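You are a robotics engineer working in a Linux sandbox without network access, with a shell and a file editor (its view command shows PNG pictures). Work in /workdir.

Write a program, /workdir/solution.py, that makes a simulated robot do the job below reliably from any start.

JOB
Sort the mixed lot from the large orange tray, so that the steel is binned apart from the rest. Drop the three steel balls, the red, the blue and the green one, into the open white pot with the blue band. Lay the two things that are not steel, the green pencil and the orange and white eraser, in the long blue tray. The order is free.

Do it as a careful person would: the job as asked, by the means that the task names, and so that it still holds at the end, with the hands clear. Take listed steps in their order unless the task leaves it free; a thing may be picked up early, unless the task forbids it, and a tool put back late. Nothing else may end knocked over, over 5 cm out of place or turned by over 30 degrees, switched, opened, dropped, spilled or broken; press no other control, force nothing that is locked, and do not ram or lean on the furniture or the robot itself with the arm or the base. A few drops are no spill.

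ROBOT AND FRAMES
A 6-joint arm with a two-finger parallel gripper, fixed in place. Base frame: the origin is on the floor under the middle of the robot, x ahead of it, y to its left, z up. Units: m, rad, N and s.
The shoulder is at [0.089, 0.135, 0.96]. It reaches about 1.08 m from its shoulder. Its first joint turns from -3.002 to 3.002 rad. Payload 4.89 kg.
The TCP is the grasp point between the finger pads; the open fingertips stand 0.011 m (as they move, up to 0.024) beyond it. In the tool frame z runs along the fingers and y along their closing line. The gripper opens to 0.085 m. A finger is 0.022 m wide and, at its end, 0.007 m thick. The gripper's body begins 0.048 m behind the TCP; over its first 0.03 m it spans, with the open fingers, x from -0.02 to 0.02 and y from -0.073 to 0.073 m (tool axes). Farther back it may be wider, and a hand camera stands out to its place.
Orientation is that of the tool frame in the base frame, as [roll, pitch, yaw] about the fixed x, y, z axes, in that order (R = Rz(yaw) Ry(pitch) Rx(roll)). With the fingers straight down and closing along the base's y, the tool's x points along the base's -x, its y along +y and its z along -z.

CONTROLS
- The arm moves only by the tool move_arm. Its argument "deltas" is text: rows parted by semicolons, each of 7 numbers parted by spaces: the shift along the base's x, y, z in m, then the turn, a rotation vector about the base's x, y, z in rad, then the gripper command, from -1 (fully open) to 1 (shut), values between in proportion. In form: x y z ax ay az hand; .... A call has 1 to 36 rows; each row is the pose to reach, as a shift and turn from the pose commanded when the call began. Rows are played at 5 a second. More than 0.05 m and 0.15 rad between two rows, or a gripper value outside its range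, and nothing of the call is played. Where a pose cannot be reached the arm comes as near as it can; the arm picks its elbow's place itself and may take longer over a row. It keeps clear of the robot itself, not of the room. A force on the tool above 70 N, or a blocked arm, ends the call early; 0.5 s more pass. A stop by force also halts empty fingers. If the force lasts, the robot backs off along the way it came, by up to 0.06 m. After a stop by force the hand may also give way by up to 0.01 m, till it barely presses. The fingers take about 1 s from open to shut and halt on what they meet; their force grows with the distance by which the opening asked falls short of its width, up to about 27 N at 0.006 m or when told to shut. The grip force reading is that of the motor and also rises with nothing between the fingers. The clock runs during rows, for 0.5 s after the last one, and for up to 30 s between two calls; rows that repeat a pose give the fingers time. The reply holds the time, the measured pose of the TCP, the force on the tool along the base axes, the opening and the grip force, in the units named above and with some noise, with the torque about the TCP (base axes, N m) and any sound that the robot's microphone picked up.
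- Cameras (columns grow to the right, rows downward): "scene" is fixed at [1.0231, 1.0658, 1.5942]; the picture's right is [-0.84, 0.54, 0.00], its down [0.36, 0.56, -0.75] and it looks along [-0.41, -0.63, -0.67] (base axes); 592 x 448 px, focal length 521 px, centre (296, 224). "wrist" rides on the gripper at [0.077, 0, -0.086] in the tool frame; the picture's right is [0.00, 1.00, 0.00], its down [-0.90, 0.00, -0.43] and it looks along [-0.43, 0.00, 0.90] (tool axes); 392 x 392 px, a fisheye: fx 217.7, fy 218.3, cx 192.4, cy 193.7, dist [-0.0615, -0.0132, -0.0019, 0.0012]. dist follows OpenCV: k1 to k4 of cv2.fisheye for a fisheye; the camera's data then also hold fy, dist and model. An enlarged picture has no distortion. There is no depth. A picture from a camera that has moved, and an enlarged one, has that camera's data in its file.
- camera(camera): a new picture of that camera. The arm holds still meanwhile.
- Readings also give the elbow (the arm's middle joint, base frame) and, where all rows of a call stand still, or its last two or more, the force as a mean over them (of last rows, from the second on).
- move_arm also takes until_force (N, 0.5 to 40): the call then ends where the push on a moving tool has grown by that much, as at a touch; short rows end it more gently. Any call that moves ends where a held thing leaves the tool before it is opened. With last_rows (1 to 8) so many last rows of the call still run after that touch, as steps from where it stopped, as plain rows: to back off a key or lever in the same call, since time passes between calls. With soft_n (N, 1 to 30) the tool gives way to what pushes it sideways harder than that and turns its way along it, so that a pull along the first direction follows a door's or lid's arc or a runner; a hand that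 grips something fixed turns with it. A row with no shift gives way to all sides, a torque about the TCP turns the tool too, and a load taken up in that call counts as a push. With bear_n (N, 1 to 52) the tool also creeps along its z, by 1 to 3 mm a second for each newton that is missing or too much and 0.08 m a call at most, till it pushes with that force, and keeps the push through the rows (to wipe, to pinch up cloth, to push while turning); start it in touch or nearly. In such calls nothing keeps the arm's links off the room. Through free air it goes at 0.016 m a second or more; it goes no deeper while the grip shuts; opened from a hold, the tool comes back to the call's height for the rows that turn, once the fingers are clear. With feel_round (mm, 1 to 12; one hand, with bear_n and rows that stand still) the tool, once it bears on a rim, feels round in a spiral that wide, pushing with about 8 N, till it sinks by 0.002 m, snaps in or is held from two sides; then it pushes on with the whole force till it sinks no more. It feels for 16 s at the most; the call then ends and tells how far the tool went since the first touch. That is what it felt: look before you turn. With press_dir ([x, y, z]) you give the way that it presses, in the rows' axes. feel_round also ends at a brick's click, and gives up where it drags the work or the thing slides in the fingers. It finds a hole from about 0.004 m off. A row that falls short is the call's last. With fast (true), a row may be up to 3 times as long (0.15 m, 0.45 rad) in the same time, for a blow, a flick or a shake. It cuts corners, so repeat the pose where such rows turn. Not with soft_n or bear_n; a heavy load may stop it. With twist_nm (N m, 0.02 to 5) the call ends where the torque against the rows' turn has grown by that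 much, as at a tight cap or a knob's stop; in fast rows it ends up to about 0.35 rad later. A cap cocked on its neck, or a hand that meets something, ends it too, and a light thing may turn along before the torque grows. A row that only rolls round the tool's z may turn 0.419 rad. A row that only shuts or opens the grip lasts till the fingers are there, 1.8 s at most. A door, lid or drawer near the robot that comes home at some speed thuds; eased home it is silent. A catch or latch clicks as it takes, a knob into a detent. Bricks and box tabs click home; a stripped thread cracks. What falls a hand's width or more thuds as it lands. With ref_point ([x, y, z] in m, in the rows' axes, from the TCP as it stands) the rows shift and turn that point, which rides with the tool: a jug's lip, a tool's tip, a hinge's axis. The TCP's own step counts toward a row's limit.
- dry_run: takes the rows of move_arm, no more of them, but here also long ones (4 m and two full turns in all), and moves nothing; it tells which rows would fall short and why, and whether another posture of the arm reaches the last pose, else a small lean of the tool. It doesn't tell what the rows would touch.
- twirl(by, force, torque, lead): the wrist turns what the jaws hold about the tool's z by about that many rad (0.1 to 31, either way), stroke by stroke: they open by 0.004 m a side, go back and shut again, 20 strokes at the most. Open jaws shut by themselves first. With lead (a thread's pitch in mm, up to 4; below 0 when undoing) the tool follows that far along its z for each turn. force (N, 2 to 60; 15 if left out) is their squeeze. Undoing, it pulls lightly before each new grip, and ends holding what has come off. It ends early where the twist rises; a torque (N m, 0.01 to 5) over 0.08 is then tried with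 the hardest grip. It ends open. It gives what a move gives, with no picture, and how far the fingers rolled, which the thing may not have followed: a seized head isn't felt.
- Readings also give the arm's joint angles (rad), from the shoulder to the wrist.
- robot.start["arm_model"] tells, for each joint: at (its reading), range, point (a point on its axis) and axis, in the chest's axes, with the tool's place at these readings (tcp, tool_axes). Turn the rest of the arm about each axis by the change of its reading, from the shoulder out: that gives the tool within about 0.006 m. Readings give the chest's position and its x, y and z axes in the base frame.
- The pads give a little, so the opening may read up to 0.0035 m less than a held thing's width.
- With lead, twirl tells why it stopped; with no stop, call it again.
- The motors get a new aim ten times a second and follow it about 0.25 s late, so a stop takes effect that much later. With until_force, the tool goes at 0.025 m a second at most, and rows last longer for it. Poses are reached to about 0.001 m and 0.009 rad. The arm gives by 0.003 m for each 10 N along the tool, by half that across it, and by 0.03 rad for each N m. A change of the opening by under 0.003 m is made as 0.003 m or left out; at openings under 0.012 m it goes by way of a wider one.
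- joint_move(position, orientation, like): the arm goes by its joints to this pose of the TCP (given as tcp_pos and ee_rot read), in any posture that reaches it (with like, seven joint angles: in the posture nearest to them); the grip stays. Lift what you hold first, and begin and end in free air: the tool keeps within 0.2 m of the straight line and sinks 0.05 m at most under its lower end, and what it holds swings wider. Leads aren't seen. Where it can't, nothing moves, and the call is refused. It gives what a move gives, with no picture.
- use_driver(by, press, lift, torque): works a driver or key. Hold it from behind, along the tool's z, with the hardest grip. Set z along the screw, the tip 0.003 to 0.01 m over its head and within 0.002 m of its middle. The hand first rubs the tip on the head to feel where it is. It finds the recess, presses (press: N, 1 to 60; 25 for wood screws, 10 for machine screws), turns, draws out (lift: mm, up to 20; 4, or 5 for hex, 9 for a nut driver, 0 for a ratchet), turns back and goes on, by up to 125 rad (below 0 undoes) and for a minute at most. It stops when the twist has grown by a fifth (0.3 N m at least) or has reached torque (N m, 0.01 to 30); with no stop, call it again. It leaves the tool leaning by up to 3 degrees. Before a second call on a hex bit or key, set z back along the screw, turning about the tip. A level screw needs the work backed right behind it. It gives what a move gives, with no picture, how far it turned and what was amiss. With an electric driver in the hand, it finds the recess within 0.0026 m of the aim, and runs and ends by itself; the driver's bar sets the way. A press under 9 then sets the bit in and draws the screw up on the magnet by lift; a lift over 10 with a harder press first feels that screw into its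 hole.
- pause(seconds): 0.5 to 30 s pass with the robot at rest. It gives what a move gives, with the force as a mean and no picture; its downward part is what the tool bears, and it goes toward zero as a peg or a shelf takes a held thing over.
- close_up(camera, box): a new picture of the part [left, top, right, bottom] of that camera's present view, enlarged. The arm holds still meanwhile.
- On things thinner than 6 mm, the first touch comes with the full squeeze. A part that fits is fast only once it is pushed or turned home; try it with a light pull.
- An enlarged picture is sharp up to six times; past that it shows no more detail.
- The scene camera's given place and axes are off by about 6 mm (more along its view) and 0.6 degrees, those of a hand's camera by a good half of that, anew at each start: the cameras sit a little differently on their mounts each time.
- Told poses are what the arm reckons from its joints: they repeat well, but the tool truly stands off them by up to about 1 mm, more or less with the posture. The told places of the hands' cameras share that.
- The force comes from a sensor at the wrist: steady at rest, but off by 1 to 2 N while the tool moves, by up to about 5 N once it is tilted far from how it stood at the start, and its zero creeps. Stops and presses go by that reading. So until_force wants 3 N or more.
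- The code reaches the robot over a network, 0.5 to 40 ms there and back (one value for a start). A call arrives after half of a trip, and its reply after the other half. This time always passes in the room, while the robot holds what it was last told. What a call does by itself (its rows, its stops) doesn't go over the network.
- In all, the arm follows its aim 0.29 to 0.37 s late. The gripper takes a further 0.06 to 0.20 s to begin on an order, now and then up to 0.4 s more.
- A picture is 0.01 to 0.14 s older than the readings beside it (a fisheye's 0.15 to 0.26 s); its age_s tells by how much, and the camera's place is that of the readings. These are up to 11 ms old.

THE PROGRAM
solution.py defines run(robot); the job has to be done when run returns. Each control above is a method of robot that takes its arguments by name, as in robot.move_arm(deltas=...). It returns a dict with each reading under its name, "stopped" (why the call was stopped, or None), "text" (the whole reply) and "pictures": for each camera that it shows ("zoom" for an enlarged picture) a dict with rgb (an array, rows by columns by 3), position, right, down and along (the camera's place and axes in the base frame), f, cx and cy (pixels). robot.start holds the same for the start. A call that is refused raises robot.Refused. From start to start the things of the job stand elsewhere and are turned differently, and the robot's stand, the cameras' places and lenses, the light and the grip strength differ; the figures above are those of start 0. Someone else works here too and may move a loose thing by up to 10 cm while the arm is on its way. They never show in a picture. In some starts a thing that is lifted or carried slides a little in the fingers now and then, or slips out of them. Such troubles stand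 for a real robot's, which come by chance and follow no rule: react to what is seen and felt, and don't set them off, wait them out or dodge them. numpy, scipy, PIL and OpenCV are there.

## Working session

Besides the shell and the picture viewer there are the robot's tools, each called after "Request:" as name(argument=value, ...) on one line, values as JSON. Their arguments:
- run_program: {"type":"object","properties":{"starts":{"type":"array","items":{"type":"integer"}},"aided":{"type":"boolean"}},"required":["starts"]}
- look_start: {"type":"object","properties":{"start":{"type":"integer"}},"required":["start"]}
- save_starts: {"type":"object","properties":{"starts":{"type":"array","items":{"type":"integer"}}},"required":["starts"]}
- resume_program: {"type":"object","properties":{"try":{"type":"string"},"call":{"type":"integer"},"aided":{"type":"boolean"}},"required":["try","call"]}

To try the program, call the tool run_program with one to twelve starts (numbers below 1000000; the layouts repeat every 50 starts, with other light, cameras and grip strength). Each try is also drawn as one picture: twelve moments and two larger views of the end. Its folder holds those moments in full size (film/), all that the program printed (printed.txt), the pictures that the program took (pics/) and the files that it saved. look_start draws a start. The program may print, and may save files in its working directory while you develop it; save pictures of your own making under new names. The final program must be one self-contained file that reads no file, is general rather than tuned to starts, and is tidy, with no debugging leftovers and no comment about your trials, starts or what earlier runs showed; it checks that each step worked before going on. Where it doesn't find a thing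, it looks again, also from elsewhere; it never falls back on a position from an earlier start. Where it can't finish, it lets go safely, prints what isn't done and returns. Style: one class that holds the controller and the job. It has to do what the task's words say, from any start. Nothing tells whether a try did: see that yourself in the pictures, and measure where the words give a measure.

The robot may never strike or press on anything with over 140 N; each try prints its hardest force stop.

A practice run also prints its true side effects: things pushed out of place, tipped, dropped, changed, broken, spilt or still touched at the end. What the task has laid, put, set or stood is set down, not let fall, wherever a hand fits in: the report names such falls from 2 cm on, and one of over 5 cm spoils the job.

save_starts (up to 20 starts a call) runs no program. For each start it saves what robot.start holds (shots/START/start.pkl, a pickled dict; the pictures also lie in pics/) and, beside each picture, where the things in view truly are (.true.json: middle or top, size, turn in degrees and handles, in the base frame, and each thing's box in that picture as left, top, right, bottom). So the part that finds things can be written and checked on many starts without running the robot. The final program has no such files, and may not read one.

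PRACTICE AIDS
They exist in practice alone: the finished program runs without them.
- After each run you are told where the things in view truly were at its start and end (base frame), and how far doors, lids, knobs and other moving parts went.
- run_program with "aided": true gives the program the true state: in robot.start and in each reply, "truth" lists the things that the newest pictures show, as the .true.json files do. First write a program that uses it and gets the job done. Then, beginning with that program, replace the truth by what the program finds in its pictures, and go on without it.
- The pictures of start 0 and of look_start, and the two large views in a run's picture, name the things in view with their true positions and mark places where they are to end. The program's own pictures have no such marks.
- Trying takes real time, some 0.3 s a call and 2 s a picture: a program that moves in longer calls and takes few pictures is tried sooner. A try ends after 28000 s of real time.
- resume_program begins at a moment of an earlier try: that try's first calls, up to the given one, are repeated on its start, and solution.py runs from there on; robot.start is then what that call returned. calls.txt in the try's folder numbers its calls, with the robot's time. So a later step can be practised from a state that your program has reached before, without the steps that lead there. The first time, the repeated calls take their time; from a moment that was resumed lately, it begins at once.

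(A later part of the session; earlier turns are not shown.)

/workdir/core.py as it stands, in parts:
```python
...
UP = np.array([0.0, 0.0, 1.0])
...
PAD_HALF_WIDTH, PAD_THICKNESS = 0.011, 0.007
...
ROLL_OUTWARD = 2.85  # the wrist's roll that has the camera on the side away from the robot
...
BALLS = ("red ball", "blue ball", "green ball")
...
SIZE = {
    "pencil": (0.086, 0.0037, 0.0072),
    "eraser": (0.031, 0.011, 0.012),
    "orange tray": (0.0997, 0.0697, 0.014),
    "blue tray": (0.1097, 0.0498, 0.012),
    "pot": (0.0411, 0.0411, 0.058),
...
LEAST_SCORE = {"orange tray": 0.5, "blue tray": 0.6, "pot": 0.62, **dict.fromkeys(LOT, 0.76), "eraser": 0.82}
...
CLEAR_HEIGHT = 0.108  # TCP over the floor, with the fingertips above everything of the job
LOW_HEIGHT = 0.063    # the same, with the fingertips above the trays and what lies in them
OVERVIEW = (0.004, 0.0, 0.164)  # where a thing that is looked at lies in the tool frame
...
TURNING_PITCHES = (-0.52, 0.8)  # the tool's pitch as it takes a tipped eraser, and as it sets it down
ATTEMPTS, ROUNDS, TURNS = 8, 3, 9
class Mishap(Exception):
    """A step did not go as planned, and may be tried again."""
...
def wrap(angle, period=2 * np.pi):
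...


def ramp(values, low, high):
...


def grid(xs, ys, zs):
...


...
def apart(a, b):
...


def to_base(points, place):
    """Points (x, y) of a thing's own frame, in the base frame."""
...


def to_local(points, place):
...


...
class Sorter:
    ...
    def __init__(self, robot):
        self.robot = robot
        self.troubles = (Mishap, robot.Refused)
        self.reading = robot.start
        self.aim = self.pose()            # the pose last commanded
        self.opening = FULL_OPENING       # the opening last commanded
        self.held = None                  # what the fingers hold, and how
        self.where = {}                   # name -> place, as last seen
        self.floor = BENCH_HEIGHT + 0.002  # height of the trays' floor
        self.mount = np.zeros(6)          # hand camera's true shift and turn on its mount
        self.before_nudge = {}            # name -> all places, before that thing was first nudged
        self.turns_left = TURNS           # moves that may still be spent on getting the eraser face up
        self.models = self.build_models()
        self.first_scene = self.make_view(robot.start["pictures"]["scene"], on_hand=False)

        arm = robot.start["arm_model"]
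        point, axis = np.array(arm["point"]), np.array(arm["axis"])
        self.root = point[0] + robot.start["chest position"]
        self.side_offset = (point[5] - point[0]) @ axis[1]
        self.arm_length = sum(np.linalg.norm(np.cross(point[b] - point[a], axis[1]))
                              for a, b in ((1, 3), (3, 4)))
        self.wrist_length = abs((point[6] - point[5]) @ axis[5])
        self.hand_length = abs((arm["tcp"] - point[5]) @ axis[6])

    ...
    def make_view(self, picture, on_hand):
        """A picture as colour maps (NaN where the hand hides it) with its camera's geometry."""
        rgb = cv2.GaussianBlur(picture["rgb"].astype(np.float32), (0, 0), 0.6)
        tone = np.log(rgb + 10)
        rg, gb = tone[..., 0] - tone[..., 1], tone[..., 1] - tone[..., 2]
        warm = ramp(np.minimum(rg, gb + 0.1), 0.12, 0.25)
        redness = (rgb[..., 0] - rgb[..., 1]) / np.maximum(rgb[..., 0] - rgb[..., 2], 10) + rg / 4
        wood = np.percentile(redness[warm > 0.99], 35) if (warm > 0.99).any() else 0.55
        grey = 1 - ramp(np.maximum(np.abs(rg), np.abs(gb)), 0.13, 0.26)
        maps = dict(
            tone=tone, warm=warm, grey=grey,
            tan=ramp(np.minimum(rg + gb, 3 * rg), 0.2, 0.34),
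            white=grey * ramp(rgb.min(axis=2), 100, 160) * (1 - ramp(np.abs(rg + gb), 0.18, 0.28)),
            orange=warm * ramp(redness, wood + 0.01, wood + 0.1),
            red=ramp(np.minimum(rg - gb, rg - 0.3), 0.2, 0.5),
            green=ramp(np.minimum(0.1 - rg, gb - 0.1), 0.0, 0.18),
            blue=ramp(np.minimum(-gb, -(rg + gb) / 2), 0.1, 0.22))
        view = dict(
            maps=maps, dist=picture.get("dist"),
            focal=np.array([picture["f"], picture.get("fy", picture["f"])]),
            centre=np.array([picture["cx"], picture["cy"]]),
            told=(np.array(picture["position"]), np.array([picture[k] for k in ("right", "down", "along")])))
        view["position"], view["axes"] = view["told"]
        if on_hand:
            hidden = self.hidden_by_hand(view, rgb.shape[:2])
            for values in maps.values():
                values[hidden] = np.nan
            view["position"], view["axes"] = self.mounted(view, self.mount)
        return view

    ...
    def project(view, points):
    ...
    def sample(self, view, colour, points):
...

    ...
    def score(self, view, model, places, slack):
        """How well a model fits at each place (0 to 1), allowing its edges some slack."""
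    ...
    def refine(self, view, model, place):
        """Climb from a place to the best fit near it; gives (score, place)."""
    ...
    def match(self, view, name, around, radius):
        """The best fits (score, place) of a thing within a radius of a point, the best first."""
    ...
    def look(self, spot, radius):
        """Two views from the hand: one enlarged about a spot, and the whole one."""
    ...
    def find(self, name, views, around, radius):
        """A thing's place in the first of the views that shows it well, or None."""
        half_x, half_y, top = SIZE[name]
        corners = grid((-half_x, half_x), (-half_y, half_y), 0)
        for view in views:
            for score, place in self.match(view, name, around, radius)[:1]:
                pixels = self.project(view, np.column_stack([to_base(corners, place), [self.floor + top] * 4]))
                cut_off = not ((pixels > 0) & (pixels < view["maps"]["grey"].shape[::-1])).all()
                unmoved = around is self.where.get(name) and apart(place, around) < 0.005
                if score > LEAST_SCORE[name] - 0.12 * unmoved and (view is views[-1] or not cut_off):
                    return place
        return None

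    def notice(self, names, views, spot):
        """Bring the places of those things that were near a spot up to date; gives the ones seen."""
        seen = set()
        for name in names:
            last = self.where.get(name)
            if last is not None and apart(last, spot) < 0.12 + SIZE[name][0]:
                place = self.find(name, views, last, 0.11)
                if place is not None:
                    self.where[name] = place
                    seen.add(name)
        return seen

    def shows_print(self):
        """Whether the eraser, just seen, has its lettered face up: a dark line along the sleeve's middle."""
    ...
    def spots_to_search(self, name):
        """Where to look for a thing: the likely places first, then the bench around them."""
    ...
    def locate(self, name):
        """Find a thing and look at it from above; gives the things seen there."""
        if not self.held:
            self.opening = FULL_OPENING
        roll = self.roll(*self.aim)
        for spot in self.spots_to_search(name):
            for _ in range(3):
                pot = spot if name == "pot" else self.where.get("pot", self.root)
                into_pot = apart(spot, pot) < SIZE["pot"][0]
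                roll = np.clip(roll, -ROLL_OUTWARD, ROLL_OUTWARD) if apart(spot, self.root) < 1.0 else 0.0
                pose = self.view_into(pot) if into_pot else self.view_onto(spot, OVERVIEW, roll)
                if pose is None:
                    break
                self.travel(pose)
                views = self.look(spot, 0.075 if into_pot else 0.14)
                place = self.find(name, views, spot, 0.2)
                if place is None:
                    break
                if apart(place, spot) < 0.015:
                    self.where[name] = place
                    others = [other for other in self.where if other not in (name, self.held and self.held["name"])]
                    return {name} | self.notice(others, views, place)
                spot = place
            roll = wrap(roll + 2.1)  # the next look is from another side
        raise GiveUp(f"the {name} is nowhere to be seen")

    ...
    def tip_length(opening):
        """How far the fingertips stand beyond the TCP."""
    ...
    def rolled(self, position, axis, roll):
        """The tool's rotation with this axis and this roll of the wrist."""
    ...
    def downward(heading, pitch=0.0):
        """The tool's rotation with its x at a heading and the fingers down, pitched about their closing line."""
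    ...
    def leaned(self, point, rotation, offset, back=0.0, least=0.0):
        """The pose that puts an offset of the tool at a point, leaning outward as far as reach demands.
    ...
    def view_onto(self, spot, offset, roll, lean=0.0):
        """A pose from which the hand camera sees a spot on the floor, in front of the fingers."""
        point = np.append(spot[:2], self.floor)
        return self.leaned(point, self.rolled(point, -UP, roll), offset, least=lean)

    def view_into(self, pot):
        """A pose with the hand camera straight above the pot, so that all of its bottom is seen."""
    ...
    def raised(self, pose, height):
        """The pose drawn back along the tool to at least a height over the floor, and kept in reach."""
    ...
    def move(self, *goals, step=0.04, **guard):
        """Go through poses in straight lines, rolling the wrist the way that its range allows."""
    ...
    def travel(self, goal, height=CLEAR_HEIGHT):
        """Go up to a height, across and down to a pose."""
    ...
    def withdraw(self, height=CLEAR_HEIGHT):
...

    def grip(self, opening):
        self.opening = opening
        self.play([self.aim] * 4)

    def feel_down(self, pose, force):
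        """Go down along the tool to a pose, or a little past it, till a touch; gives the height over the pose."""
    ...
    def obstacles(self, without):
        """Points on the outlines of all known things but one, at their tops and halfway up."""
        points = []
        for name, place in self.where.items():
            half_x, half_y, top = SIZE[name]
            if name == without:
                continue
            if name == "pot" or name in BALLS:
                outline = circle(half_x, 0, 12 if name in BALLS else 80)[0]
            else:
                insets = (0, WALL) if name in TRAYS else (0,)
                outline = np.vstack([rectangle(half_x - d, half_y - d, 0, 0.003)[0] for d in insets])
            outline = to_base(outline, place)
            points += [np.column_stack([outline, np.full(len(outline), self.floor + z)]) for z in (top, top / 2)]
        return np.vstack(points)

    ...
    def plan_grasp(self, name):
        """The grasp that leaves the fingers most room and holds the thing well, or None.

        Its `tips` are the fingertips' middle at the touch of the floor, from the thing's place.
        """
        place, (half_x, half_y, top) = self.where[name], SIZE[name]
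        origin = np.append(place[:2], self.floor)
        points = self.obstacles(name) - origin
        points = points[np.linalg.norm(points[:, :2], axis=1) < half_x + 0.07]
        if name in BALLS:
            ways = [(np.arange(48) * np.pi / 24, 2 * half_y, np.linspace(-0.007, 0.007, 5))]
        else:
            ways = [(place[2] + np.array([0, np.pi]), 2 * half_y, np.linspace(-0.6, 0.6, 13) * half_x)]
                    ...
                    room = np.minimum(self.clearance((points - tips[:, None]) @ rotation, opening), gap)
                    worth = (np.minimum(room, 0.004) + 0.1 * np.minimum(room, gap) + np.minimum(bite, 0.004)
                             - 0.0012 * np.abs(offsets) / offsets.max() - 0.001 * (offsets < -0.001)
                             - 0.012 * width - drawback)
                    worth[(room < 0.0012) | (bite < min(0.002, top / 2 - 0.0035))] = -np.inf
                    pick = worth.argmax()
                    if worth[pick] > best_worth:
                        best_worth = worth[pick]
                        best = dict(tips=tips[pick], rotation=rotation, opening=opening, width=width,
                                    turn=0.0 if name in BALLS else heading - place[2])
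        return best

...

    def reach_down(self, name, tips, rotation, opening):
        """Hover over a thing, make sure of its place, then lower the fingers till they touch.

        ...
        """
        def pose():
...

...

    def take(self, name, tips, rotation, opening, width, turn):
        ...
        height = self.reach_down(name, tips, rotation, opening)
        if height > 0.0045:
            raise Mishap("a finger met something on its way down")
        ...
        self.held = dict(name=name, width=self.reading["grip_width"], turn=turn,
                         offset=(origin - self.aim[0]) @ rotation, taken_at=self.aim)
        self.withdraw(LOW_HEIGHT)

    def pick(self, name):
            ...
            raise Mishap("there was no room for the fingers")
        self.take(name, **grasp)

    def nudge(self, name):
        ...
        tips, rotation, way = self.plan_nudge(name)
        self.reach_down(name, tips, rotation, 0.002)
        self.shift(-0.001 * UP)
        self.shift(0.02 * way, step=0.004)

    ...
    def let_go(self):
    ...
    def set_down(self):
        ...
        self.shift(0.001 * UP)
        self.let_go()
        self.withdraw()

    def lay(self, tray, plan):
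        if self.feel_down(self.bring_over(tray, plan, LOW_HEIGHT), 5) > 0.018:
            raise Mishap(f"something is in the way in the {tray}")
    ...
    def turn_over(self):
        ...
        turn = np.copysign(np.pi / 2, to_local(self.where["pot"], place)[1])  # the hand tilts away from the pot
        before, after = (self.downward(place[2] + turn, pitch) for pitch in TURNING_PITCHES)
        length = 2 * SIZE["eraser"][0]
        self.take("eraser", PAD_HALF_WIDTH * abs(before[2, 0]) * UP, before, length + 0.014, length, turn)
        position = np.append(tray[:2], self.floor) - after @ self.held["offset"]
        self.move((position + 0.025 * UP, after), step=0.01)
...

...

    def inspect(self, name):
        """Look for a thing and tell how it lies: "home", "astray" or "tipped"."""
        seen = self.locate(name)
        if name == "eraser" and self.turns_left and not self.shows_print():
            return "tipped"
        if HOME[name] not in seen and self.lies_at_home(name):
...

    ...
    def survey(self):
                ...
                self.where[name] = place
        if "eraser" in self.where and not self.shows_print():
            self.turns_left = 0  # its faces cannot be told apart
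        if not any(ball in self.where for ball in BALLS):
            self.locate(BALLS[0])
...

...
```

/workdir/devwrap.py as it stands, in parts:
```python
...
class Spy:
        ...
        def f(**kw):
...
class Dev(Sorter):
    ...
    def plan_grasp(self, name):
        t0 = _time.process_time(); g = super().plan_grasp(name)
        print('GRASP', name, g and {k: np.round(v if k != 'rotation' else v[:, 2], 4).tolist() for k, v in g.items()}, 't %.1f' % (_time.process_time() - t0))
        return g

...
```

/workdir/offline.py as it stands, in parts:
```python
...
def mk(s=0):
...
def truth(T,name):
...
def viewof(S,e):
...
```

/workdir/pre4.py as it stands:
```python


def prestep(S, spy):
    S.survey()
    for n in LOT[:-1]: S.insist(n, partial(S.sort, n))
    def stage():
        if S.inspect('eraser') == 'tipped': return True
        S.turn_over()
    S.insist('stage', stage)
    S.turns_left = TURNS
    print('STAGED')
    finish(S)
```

View /workdir/pics/a.png

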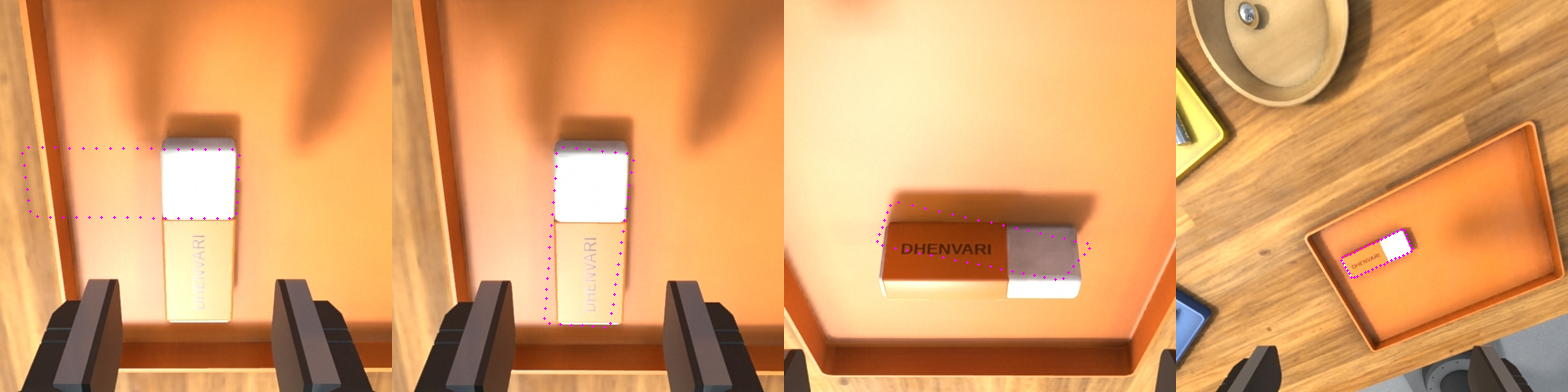

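```bash
cd /workdir && cat > t11.py <<'EOF'
from offline import *
np.set_printoptions(suppress=True,linewidth=200,precision=2)
for a in sys.argv[1:]:
    d,k=a.split('#'); L=pickle.load(open('runs/'+d+'/log.pkl','rb')); e=L[int(k)]; S=mk()
    S.mount=e['mount']; S.floor=e['floor']; v=viewof(S,e); t,z=truth(e['truth'],'eraser'); m=S.models['eraser'][0]
    sc,pl=max((S.refine(v,m,t+(0,0,f)) for f in (0,np.pi)),key=lambda f:f[0])
    print(a,'%.2f'%sc,to_local(pl,t)*1000,np.array([S.score(v,dict(m,parts=[p]),pl[None],0.0005)[0] for p in m['parts']]),[(round(s,2),np.round(to_local(p,t)*1000).tolist()) for s,p in S.match(v,'eraser',t,0.11)[:4]])
    P=np.insert(to_base(m['parts'][1][2],pl),2,S.floor+0.012,axis=1)
    print((np.exp(S.sample(v,'tone',P[None])[0])-10).round().astype(int).T)
EOF
python t11.py 018_start26#67 018_start26#66 018_start26#73; sed -n '/#63/,/#73/p' runs/018_start26/dev.txt | cut -c1-170
```

```text
018_start26#67 0.71 [-0.2  -1.14] [1.01 0.51 1.01 0.49] [(np.float64(0.79), [19.0, 20.0]), (np.float64(0.79), [18.0, 19.0]), (np.float64(0.78), [38.0, -1.0]), (np.float64(0.75), [20.0, -19.0])]
[[242 254 248 255 255 255 255 255 254 255 255 255]
 [178 255 192 254 222 255 227 249 224 243 221 236]
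 [105 207 116 206 153 203 161 197 158 191 153 184]]
018_start26#66 0.68 [-0.06 -0.94] [1.01 0.49 1.01 0.42] [(np.float64(0.77), [20.0, 20.0]), (np.float64(0.76), [39.0, -1.0]), (np.float64(0.76), [39.0, -1.0]), (np.float64(0.73), [20.0, -19.0])]
[[251 255 252 255 253 254 253 255 254 255 255 255]
 [206 255 213 255 214 255 220 255 223 255 222 250]
 [143 219 152 217 154 215 158 209 161 205 161 196]]
018_start26#73 0.85 [-0.19  0.56] [1.01 0.71 1.01 0.71] [(np.float64(0.81), [-0.0, 1.0]), (np.float64(0.8), [18.0, 20.0]), (np.float64(0.78), [38.0, -0.0]), (np.float64(0.76), [19.0, -19.0])]
[[255 255 255 255 255 255 255 255 254 254 255 255]
 [223 248 222 244 220 242 216 232 213 226 208 221]
 [165 200 164 197 162 194 157 185 151 179 146 173]]
  [206.1] #63 locate_eraser_zoom: find eraser ['0.91/0.81'] [0.637 0.608 5.5  ] err 0.4 0.8 0.1
  [206.1] #63 locate_eraser_zoom: find orange tray ['0.82/0.61'] [0.654 0.557 2.356] err -1.4 0.8 0.0
  [206.1] #65 PRINT True true tilt 0
GRASP eraser {'tips': [0.0, 0.0, 0.0], 'rotation': [0.0, 0.0, -1.0], 'opening': 0.038, 'width': 0.022, 'turn': 0.0} t 0.1
  [213.6] #67 pick_eraser_zoom: find eraser ['0.79/0.78', '0.77/0.76'] None 
stage: it has moved
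  [218.5] #69 locate_eraser_zoom: find eraser ['0.88/0.80'] [0.637 0.607 5.506] err 1.0 0.2 0.5
  [218.5] #69 locate_eraser_zoom: find orange tray ['0.84/0.66'] [0.653 0.556 2.356] err -1.4 0.0 0.0
  [218.5] #71 PRINT True true tilt 0
GRASP eraser {'tips': [0.0, 0.0, 0.0], 'rotation': [0.0, 0.0, -1.0], 'opening': 0.038, 'width': 0.022, 'turn': 0.0} t 0.1
  [225.1] #73 pick_eraser_zoom: find eraser ['0.85/0.80'] [0.636 0.609 5.488] err -0.3 0.6 -0.6
```

```bash
cd /workdir && python - <<'EOF'
s=open('core.py').read()
def rep(a,b):
    global s
    assert s.count(a)==1,(s.count(a),a)
    s=s.replace(a,b)
def between(a,b,new):
    global s
    i=s.index(a); j=s.index(b,i)
    s=s[:i]+new+s[j:]
rep('''            tan=ramp(np.minimum(rg + gb, 3 * rg), 0.2, 0.34),
''','''            tan=ramp(np.where(rgb[..., 0] > 245, 2 * gb + rg, np.minimum(rg + gb, 3 * rg)), 0.2, 0.34),
''')
between('''        for view in views:
            for score, place in self.match''','    def notice(self','''        for view in views:
            for score, place in self.match(view, name, around, radius):
                unmoved = around is self.where.get(name) and apart(place, around) < 0.005
                if score < LEAST_SCORE[name] - 0.12 * unmoved:
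                    continue
                pixels = self.project(view, np.insert(to_base(corners, place), 2, self.floor + top, axis=1))
                if view is views[-1] or ((pixels > 0) & (pixels < view["maps"]["grey"].shape[::-1])).all():
                    return place
                break
        return None

''')
rep('''        roll = self.roll(*self.aim)
        for spot in self.spots_to_search(name):
''','''        for spot in self.spots_to_search(name):
''')
rep('''                roll = np.clip(roll, -ROLL_OUTWARD, ROLL_OUTWARD) if apart(spot, self.root) < 1.0 else 0.0
                pose = self.view_into(pot) if into_pot else self.view_onto(spot, OVERVIEW, roll)
''','''                roll = self.roll(*self.aim) if apart(spot, self.root) < 1.0 else 0.0
                pose = self.view_into(pot) if into_pot else self.view_onto(spot, OVERVIEW, roll)
''')
rep('''                if place is None:
                    break
                if apart(place, spot) < 0.015:
''','''                if place is None:
                    self.change_side()
                    break
                if apart(place, spot) < 0.015:
''')
rep('''            roll = wrap(roll + 2.1)  # the next look is from another side
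''','')
rep('''        point = np.append(spot[:2], self.floor)
        return self.leaned(point, self.rolled(point, -UP, roll), offset, least=lean)
''','''        point, roll = np.append(spot[:2], self.floor), np.clip(roll, -ROLL_OUTWARD, ROLL_OUTWARD)
        return self.leaned(point, self.rolled(point, -UP, roll), offset, least=lean)
''')
rep('''    def grip(self, opening):
''','''    def change_side(self):
        """Roll the wrist in free air, so that the next look and the next grasp come from another side."""
        position, rotation = self.raised(self.aim, CLEAR_HEIGHT)
        roll = np.clip(wrap(self.roll(position, rotation) + 2.1), -ROLL_OUTWARD, ROLL_OUTWARD)
        self.travel((position, self.rolled(position, rotation[:, 2], roll)))

    def grip(self, opening):
''')
between('    def reach_down(self','        if height > 0.0045:','''    def touching(self, name, tips, rotation, opening):
        """The pose with the fingertips' middle at `tips`, counted from a thing's place."""
        origin = np.append(self.where[name][:2], self.floor)
        return origin + tips - self.tip_length(opening) * rotation[:, 2], rotation

    def hover(self, name, tips, rotation, opening):
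        """Bring the fingers over a thing, and make sure of its place."""
        self.grip(opening)
        low = LOW_HEIGHT + 0.006 + 1.5 * tips[2]
        for height in (CLEAR_HEIGHT, low, low):
            expected = self.where[name]
            self.travel(self.raised(self.touching(name, tips, rotation, opening), low), height)
            if not self.notice([name], self.look(expected, SIZE[name][0] + 0.03), expected):
                raise Mishap("it is not seen under the hand")
            along, across = np.abs(to_local(self.where[name], expected))
            shift = np.hypot(along / 4 if name == "pencil" else along, across)
            turn = 0 if name in BALLS else abs(wrap(self.where[name][2] - expected[2], np.pi))
            if shift > 0.01 or turn > 0.08:
                raise Mishap("it has moved")
            if shift < 0.003:
                return
        raise Mishap("it does not lie still")

    def reach_down(self, name, tips, rotation):
        """Lower the hovering fingers till they touch; gives how much higher than planned they did."""
        pose = self.touching(name, tips, rotation, self.opening)
        self.move(self.raised(pose, LOW_HEIGHT - 0.004), step=0.01)
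        return self.feel_down(pose, 3.5)

    def take(self, name, tips, rotation, width, turn):
        """Reach down to a thing of this width, grip it and lift it. `turn` is the tool's heading against it."""
        opening, height = self.opening, self.reach_down(name, tips, rotation)
''')
rep('''        self.take(name, **grasp)
''','''        tips, rotation, opening, width, turn = grasp
        self.hover(name, tips, rotation, opening)
        self.take(name, tips, rotation, width, turn)
''')
rep('''        Its `tips` are the fingertips' middle at the touch of the floor, from the thing's place.
''','''        It is: the fingertips' middle as they touch the floor, the tool's rotation, the opening,
        the width that is gripped and the tool's heading against the thing.
''')
rep('''                        best = dict(tips=tips[pick], rotation=rotation, opening=opening, width=width,
                                    turn=0.0 if name in BALLS else heading - place[2])
''','''                        best = tips[pick], rotation, opening, width, heading - place[2]
''')
rep('''        self.reach_down(name, tips, rotation, 0.002)
''','''        self.hover(name, tips, rotation, 0.002)
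        self.reach_down(name, tips, rotation)
''')
between('''        before, after = (self.downward''','''        position = np.append(tray[:2], self.floor) - after''','''        upright, before, after = (self.downward(place[2] + turn, pitch) for pitch in (0, *TURNING_PITCHES))
        length = 2 * SIZE["eraser"][0]
        self.hover("eraser", 0.006 * UP, upright, length + 0.014)
        self.take("eraser", PAD_HALF_WIDTH * abs(before[2, 0]) * UP, before, length, turn)
''')
rep('''                    self.let_go()
                self.withdraw()
                return
''','''                    self.let_go()
                self.withdraw()
                self.change_side()
                return
''')
rep('''    def inspect(self, name):
''','''    def is_tipped(self):
        """Whether the eraser, just located, shows no lettering from two sides; glare may hide it from one."""
        if not self.turns_left or self.shows_print():
            return False
        self.change_side()
        self.locate("eraser")
        return not self.shows_print()

    def inspect(self, name):
''')
rep('''        if name == "eraser" and self.turns_left and not self.shows_print():
''','''        if name == "eraser" and self.is_tipped():
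''')
rep('''        if "eraser" in self.where and not self.shows_print():
            self.turns_left = 0  # its faces cannot be told apart
''','''        if "eraser" in self.where and self.is_tipped():
            self.turns_left = 0  # it is untouched, so its faces cannot be told apart
''')
open('core.py','w').write(s)
d=open('devwrap.py').read()
d=d.replace("g and {k: np.round(v if k != 'rotation' else v[:, 2], 4).tolist() for k, v in g.items()}","g and [np.round(v if np.ndim(v) < 2 else v[:, 2], 4).tolist() for v in g]")
open('devwrap.py','w').write(d)
EOF
awk 'length>120{print FILENAME": "FNR": "length}' core.py; python t9.py eraser 'runs/01[0678]*'; cat core.py devwrap.py pre_common.py pre4.py > solution.py
```

```text
('eraser', 'loca') 136 med 0.93 err med 1.3 max 3.1
  low [('0.89', '018_start26#69'), ('0.90', '018_start26#139'), ('0.90', '018_start4#97'), ('0.90', '018_start4#109'), ('0.90', '016_start23#46'), ('0.90', '018_start26#103')]
  false [('0.83', '017_start21#73'), ('0.82', '016_start23#40'), ('0.78', '010_start58#38'), ('0.76', '010_start24#34')]
('eraser', 'pick') 42 med 0.92 err med 1.3 max 2.4
  low [('0.86', '017_start21#83'), ('0.86', '017_start16#125'), ('0.87', '017_start21#101'), ('0.90', '017_start21#121'), ('0.91', '016_start23#42'), ('0.91', '010_start4#38')]
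  false [('0.82', '017_start16#69'), ('0.79', '017_start21#67'), ('0.77', '016_start17#34'), ('0.75', '016_start8#40')]
```

Request:
run_program(starts=[26,4,24], aided=true)

```text
start 26: the program ran to its end; ended at 519 s after 336 calls; force stops 0; side effects: none; picture: runs/019_start26/film.png
truly, at the start (base frame, m): ball pot middle [0.95, 0.311, 0.83], turned 39.0 degrees; eraser middle [0.636, 0.608, 0.808], turned -45.0 degrees; blue rail tray top [0.436, 0.835, 0.802], turned -22.0 degrees; pencil middle [0.626, 0.527, 0.806], turned -45.0 degrees
truly, at the end (base frame, m): ball pot middle [0.95, 0.311, 0.83], turned 39.0 degrees; eraser middle [0.443, 0.849, 0.808], turned 159.0 degrees; blue rail tray top [0.436, 0.835, 0.802], turned -22.0 degrees; pencil middle [0.43, 0.814, 0.806], turned -22.0 degrees; blue rail tray middle [0.436, 0.835, 0.807], turned -22.0 degrees; bench scale tare button middle [0.56, 0.924, 0.819], slid to -0.0 (shut 0.0, open 0.002); orange battery middle [0.639, 0.813, 0.807], turned -41.0 degrees; orange battery middle [0.661, 0.835, 0.807], turned -53.0 degrees; yellow battery tray middle [0.668, 0.81, 0.805], turned -39.0 degrees; bench scale middle [0.573, 1.025, 0.809], turned -40.0 degrees; grey battery middle [0.69, 0.792, 0.807], turned 33.0 degrees; orange block tray middle [0.653, 0.557, 0.808], turned -45.0 degrees; silver ball middle [0.764, 0.741, 0.811], turned -45.0 degrees; wooden ball dish middle [0.767, 0.725, 0.811], turned -45.0 degrees; battery tester middle [0.776, 0.871, 0.808], turned -37.0 degrees; test key middle [0.785, 0.852, 0.818], slid to -0.0 (shut 0.0, open 0.003)
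truly, parts that move: yellow release key slides from 0 (shut) to 5 (open) mm: -0 at the start, -0 to -0 on the way, -0 at the end; test key slides from 0 (shut) to 3 (open) mm: -0 at the start, -0 to -0 on the way, -0 at the end; green lever turns from 0 (shut) to 360 (open) degrees: -0 at the start, -0 to -0 on the way, -0 at the end; lift switch slides from 0 (shut) to 5 (open) mm: 0 at the start, 0 to 0 on the way, 0 at the end; bench scale tare button slides from 0 (shut) to 2 (open) mm: -0 at the start, -0 to -0 on the way, -0 at the end; teal release key slides from 0 (shut) to 5 (open) mm: -0 at the start, -0 to -0 on the way, -0 at the end
STAGED
Everything is sorted.
END 518.4 cpu 64

start 4: the program ran to its end; ended at 495 s after 320 calls; force stops 0; side effects: none; picture: runs/019_start4/film.png
truly, at the start (base frame, m): ball pot middle [0.894, 0.479, 0.83], turned -104.0 degrees; eraser middle [0.671, 0.644, 0.808], turned -45.0 degrees; blue rail tray top [0.495, 0.813, 0.802], turned -5.0 degrees; pencil middle [0.661, 0.562, 0.806], turned -45.0 degrees
truly, at the end (base frame, m): ball pot middle [0.894, 0.479, 0.83], turned -104.0 degrees; eraser middle [0.497, 0.829, 0.808], turned 174.0 degrees; blue rail tray top [0.495, 0.813, 0.802], turned -5.0 degrees; pencil middle [0.495, 0.791, 0.806], turned -6.0 degrees; blue rail tray middle [0.495, 0.813, 0.807], turned -5.0 degrees; orange battery middle [0.674, 0.849, 0.807], turned -41.0 degrees; bench scale tare button middle [0.595, 0.96, 0.819], slid to -0.0 (shut 0.0, open 0.002); orange battery middle [0.696, 0.871, 0.807], turned -53.0 degrees; yellow battery tray middle [0.703, 0.845, 0.805], turned -39.0 degrees; grey battery middle [0.725, 0.828, 0.807],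 turned 33.0 degrees; orange block tray middle [0.688, 0.593, 0.808], turned -45.0 degrees; bench scale middle [0.608, 1.061, 0.809], turned -40.0 degrees; silver ball middle [0.799, 0.777, 0.811], turned -45.0 degrees; wooden ball dish middle [0.802, 0.76, 0.811], turned -45.0 degrees; test key middle [0.82, 0.888, 0.818], slid to -0.0 (shut 0.0, open 0.003); battery tester middle [0.811, 0.907, 0.808], turned -37.0 degrees
truly, parts that move: test key slides from 0 (shut) to 3 (open) mm: -0 at the start, -0 to -0 on the way, -0 at the end; yellow release key slides from 0 (shut) to 5 (open) mm: -0 at the start, -0 to -0 on the way, -0 at the end; green lever turns from 0 (shut) to 360 (open) degrees: -0 at the start, -0 to -0 on the way, -0 at the end; bench scale tare button slides from 0 (shut) to 2 (open) mm: -0 at the start, -0 to -0 on the way, -0 at the end
STAGED
Everything is sorted.
END 494.9 cpu 64

start 24: the program ran to its end; ended at 510 s after 329 calls; force stops 0; side effects: none; picture: runs/019_start24/film.png
truly, at the start (base frame, m): ball pot middle [0.775, 0.376, 0.83], turned -155.0 degrees; eraser middle [0.424, 0.608, 0.808], turned -45.0 degrees; blue rail tray top [0.134, 0.815, 0.802], turned 177.0 degrees; pencil middle [0.414, 0.527, 0.806], turned -45.0 degrees; orange block tray middle [0.442, 0.555, 0.808], turned -45.0 degrees
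truly, at the end (base frame, m): ball pot middle [0.775, 0.376, 0.83], turned -155.0 degrees; eraser middle [0.135, 0.828, 0.808], turned 177.0 degrees; blue rail tray top [0.134, 0.815, 0.802], turned 177.0 degrees; pencil middle [0.134, 0.793, 0.806], turned -3.0 degrees; blue rail tray middle [0.134, 0.815, 0.807], turned 177.0 degrees; bench scale tare button middle [0.347, 0.924, 0.819], slid to -0.0 (shut 0.0, open 0.002); orange battery middle [0.427, 0.813, 0.807], turned -41.0 degrees; orange battery middle [0.448, 0.835, 0.807], turned -53.0 degrees; yellow battery tray middle [0.456, 0.81, 0.805], turned -39.0 degrees; bench scale middle [0.361, 1.025, 0.809], turned -40.0 degrees; grey battery middle [0.478, 0.792, 0.807], turned 33.0 degrees; orange block tray middle [0.441, 0.557, 0.808], turned -45.0 degrees; silver ball middle [0.552, 0.741, 0.811], turned -45.0 degrees
truly, parts that move: bench scale tare button slides from 0 (shut) to 2 (open) mm: -0 at the start, -0 to -0 on the way, -0 at the end; test key slides from 0 (shut) to 3 (open) mm: -0 at the start, -0 to -0 on the way, -0 at the end; yellow release key slides from 0 (shut) to 5 (open) mm: -0 at the start, -0 to -0 on the way, -0 at the end; green lever turns from 0 (shut) to 360 (open) degrees: -0 at the start, -0 to -0 on the way, -0 at the end; lift switch slides from 0 (shut) to 5 (open) mm: 0 at the start, 0 to 0 on the way, 0 at the end
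STAGED
Everything is sorted.
END 510.2 cpu 65
```

```bash
cd /workdir && for d in runs/019*; do echo == $d; grep -E "pick_eraser|turn_over_eraser|PRINT|STOP|TRUE (era|ora)|None|^[a-zA-Z]" $d/dev.txt | grep -v GRASP | cut -c1-150; done
```

```text
== runs/019_start24
  [7.7] #7 PRINT True true tilt 0
CAL [  1.   -1.3  -3.6   5.7  -2.8  -4.6 800.6] n 18 rms 0.52 max 1.87
  [202.1] #63 PRINT True true tilt 0
  [209.9] #65 pick_eraser_zoom: find eraser ['0.93/0.83'] [0.425 0.607 5.488] err 1.0 0.1 -0.6
  [240.6] #73 PRINT True true tilt 0
  [248.9] #75 turn_over_eraser_zoom: find eraser ['0.91/0.81'] [0.441 0.553 3.925] err -0.0 0.9 -0.1
   [270.4] TRUE eraser [ 0.436  0.558 -2.356  0.815] -> [0.432 0.561 0.813] -135.0 tilt 90
  [276.2] #79 PRINT False true tilt 90
  [285.4] #83 PRINT False true tilt 90
STAGED
  [306.9] #95 PRINT False true tilt 90
  [319.4] #99 PRINT False true tilt 90
  [326.2] #101 turn_over_eraser_zoom: find eraser ['0.85/0.74'] [0.432 0.561 3.894] err -0.1 0.3 -1.9
  [354.2] #105 PRINT False true tilt 180
  [363.3] #109 PRINT False true tilt 180
  [373.7] #111 turn_over_eraser_zoom: find eraser ['0.91/0.81'] [0.434 0.562 3.906] err 0.4 1.6 -0.2
   [395.0] TRUE eraser [ 0.436  0.56  -2.391  0.816] -> [0.433 0.564 0.813] -137.0 tilt 90
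  [400.8] #115 PRINT False true tilt 90
  [410.1] #119 PRINT False true tilt 90
  [420.6] #121 turn_over_eraser_zoom: find eraser ['0.85/0.73'] [0.432 0.563 3.856] err 1.2 0.0 -2.1
  [448.5] #125 PRINT True true tilt 0
  [457.0] #127 pick_eraser_zoom: find eraser ['0.93/0.84'] [0.43  0.563 3.888] err 2.7 0.1 0.7
  [486.9] #133 PRINT True true tilt 0
  [491.6] #137 PRINT True true tilt 0
Everything is sorted.
END 510.2 cpu 65
== runs/019_start26
  [9.3] #7 PRINT True true tilt 0
CAL [  0.3  -2.3  -2.3   0.3  -2.1   1.7 803. ] n 18 rms 0.44 max 1.39
  [205.5] #65 PRINT True true tilt 0
  [213.1] #67 pick_eraser_zoom: find eraser ['0.93/0.80'] [0.636 0.609 5.488] err -0.9 -0.1 -0.6
  [243.8] #75 PRINT True true tilt 0
  [252.4] #77 turn_over_eraser_zoom: find eraser ['0.91/0.79'] [ 0.65   0.552 -2.361] err 1.0 -0.2 -0.3
  [280.5] #81 PRINT False true tilt 90
  [289.5] #85 PRINT False true tilt 90
STAGED
  [311.9] #97 PRINT False true tilt 90
  [324.1] #101 PRINT False true tilt 90
  [330.9] #103 turn_over_eraser_zoom: find eraser ['0.83/0.73'] [0.645 0.562 3.869] err 0.5 -1.3 -2.3
   [352.9] TRUE eraser [ 0.646  0.564 -2.391  0.814] -> [0.643 0.567 0.808] -138.0 tilt 180
  [362.5] #109 PRINT False true tilt 180
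  [371.6] #113 PRINT False true tilt 180
  [381.9] #115 turn_over_eraser_zoom: find eraser ['0.91/0.78'] [0.642 0.567 3.875] err 1.1 -0.8 0.0
   [403.8] TRUE eraser [ 0.648  0.561 -2.426  0.816] -> [0.645 0.565 0.813] -139.0 tilt 90
  [409.8] #119 PRINT False true tilt 90
  [418.9] #123 PRINT False true tilt 90
  [429.1] #125 turn_over_eraser_zoom: find eraser ['0.82/0.72'] [0.643 0.565 3.844] err 1.3 -1.6 -0.8
  [456.8] #129 PRINT True true tilt 0
  [465.2] #131 pick_eraser_zoom: find eraser ['0.91/0.81'] [0.643 0.566 3.85 ] err 1.9 -1.2 0.6
  [495.7] #137 PRINT True true tilt 0
  [500.2] #141 PRINT True true tilt 0
Everything is sorted.
END 518.4 cpu 64
== runs/019_start4
  [6.0] #5 PRINT True true tilt 0
CAL [  2.1   1.7  -1.5  -0.2  -0.8  -0.8 802.3] n 18 rms 0.41 max 1.56
  [191.8] #59 PRINT True true tilt 0
  [199.2] #61 pick_eraser_zoom: find eraser ['0.91/0.82'] [0.672 0.644 5.506] err 0.0 -0.1 0.5
  [228.1] #67 PRINT True true tilt 0
  [236.9] #69 turn_over_eraser_zoom: find eraser ['0.90/0.79'] [0.69  0.591 3.931] err -0.6 1.0 0.2
  [264.2] #73 PRINT False true tilt 90
  [273.6] #77 PRINT False true tilt 90
STAGED
  [293.6] #89 PRINT False true tilt 90
  [305.9] #93 PRINT False true tilt 90
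  [312.8] #95 turn_over_eraser_zoom: find eraser ['0.86/0.74'] [0.681 0.596 3.925] err 0.1 -0.4 -1.1
  [340.9] #99 PRINT False true tilt 180
  [350.4] #103 PRINT False true tilt 180
  [360.5] #105 turn_over_eraser_zoom: find eraser ['0.91/0.80'] [0.68 0.6  3.95] err 0.5 1.2 0.3
  [387.6] #109 PRINT False true tilt 90
  [397.1] #113 PRINT False true tilt 90
  [407.3] #115 turn_over_eraser_zoom: find eraser ['0.86/0.76'] [0.683 0.597 3.962] err 0.2 0.9 -1.0
  [435.2] #119 PRINT True true tilt 0
  [444.1] #121 pick_eraser_zoom: find eraser ['0.91/0.83'] [0.677 0.601 3.988] err 0.6 -0.1 0.5
  [474.1] #127 PRINT True true tilt 0
  [478.1] #131 PRINT True true tilt 0
Everything is sorted.
END 494.9 cpu 64
```

```bash
cd /workdir && python - <<'EOF'
s=open('core.py').read()
def rep(a,b):
    global s
    assert s.count(a)==1,(s.count(a),a)
    s=s.replace(a,b)
rep('''        self.turns_left = TURNS ''','''        self.snags = []                   # points where the fingers met something that was not seen
        self.turns_left = TURNS ''')
rep('''        """Points on the outlines of all known things but one, at their tops and halfway up."""
        points = []
''','''        """The snags, and points on the outlines of all known things but one, at their tops and halfway up."""
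        points = list(self.snags)
''')
rep('''        if height > 0.0045:
            raise Mishap("a finger met''','''        if height > 0.0045:
            pads = grid((-0.007, 0.007), np.array([-0.5, 0.5]) * (opening + PAD_THICKNESS), self.tip_length(opening))
            self.snags.append(self.aim[0] + pads @ rotation.T)
            raise Mishap("a finger met''')
rep('''                         offset=(origin - self.aim[0]) @ rotation, taken_at=self.aim)
''','''                         offset=(origin - self.aim[0]) @ rotation, taken_at=self.aim)
        self.snags = []
''')
open('core.py','w').write(s)
EOF
awk 'length>120{print FILENAME": "FNR": "length}' core.py; cat core.py devwrap.py > solution.py; rm -rf runs/00[2456]* runs/011* runs/012* runs/013* runs/014*; df -h . | tail -1
```

```text
/dev/vda        252G  4.7G   77G   6% /
```

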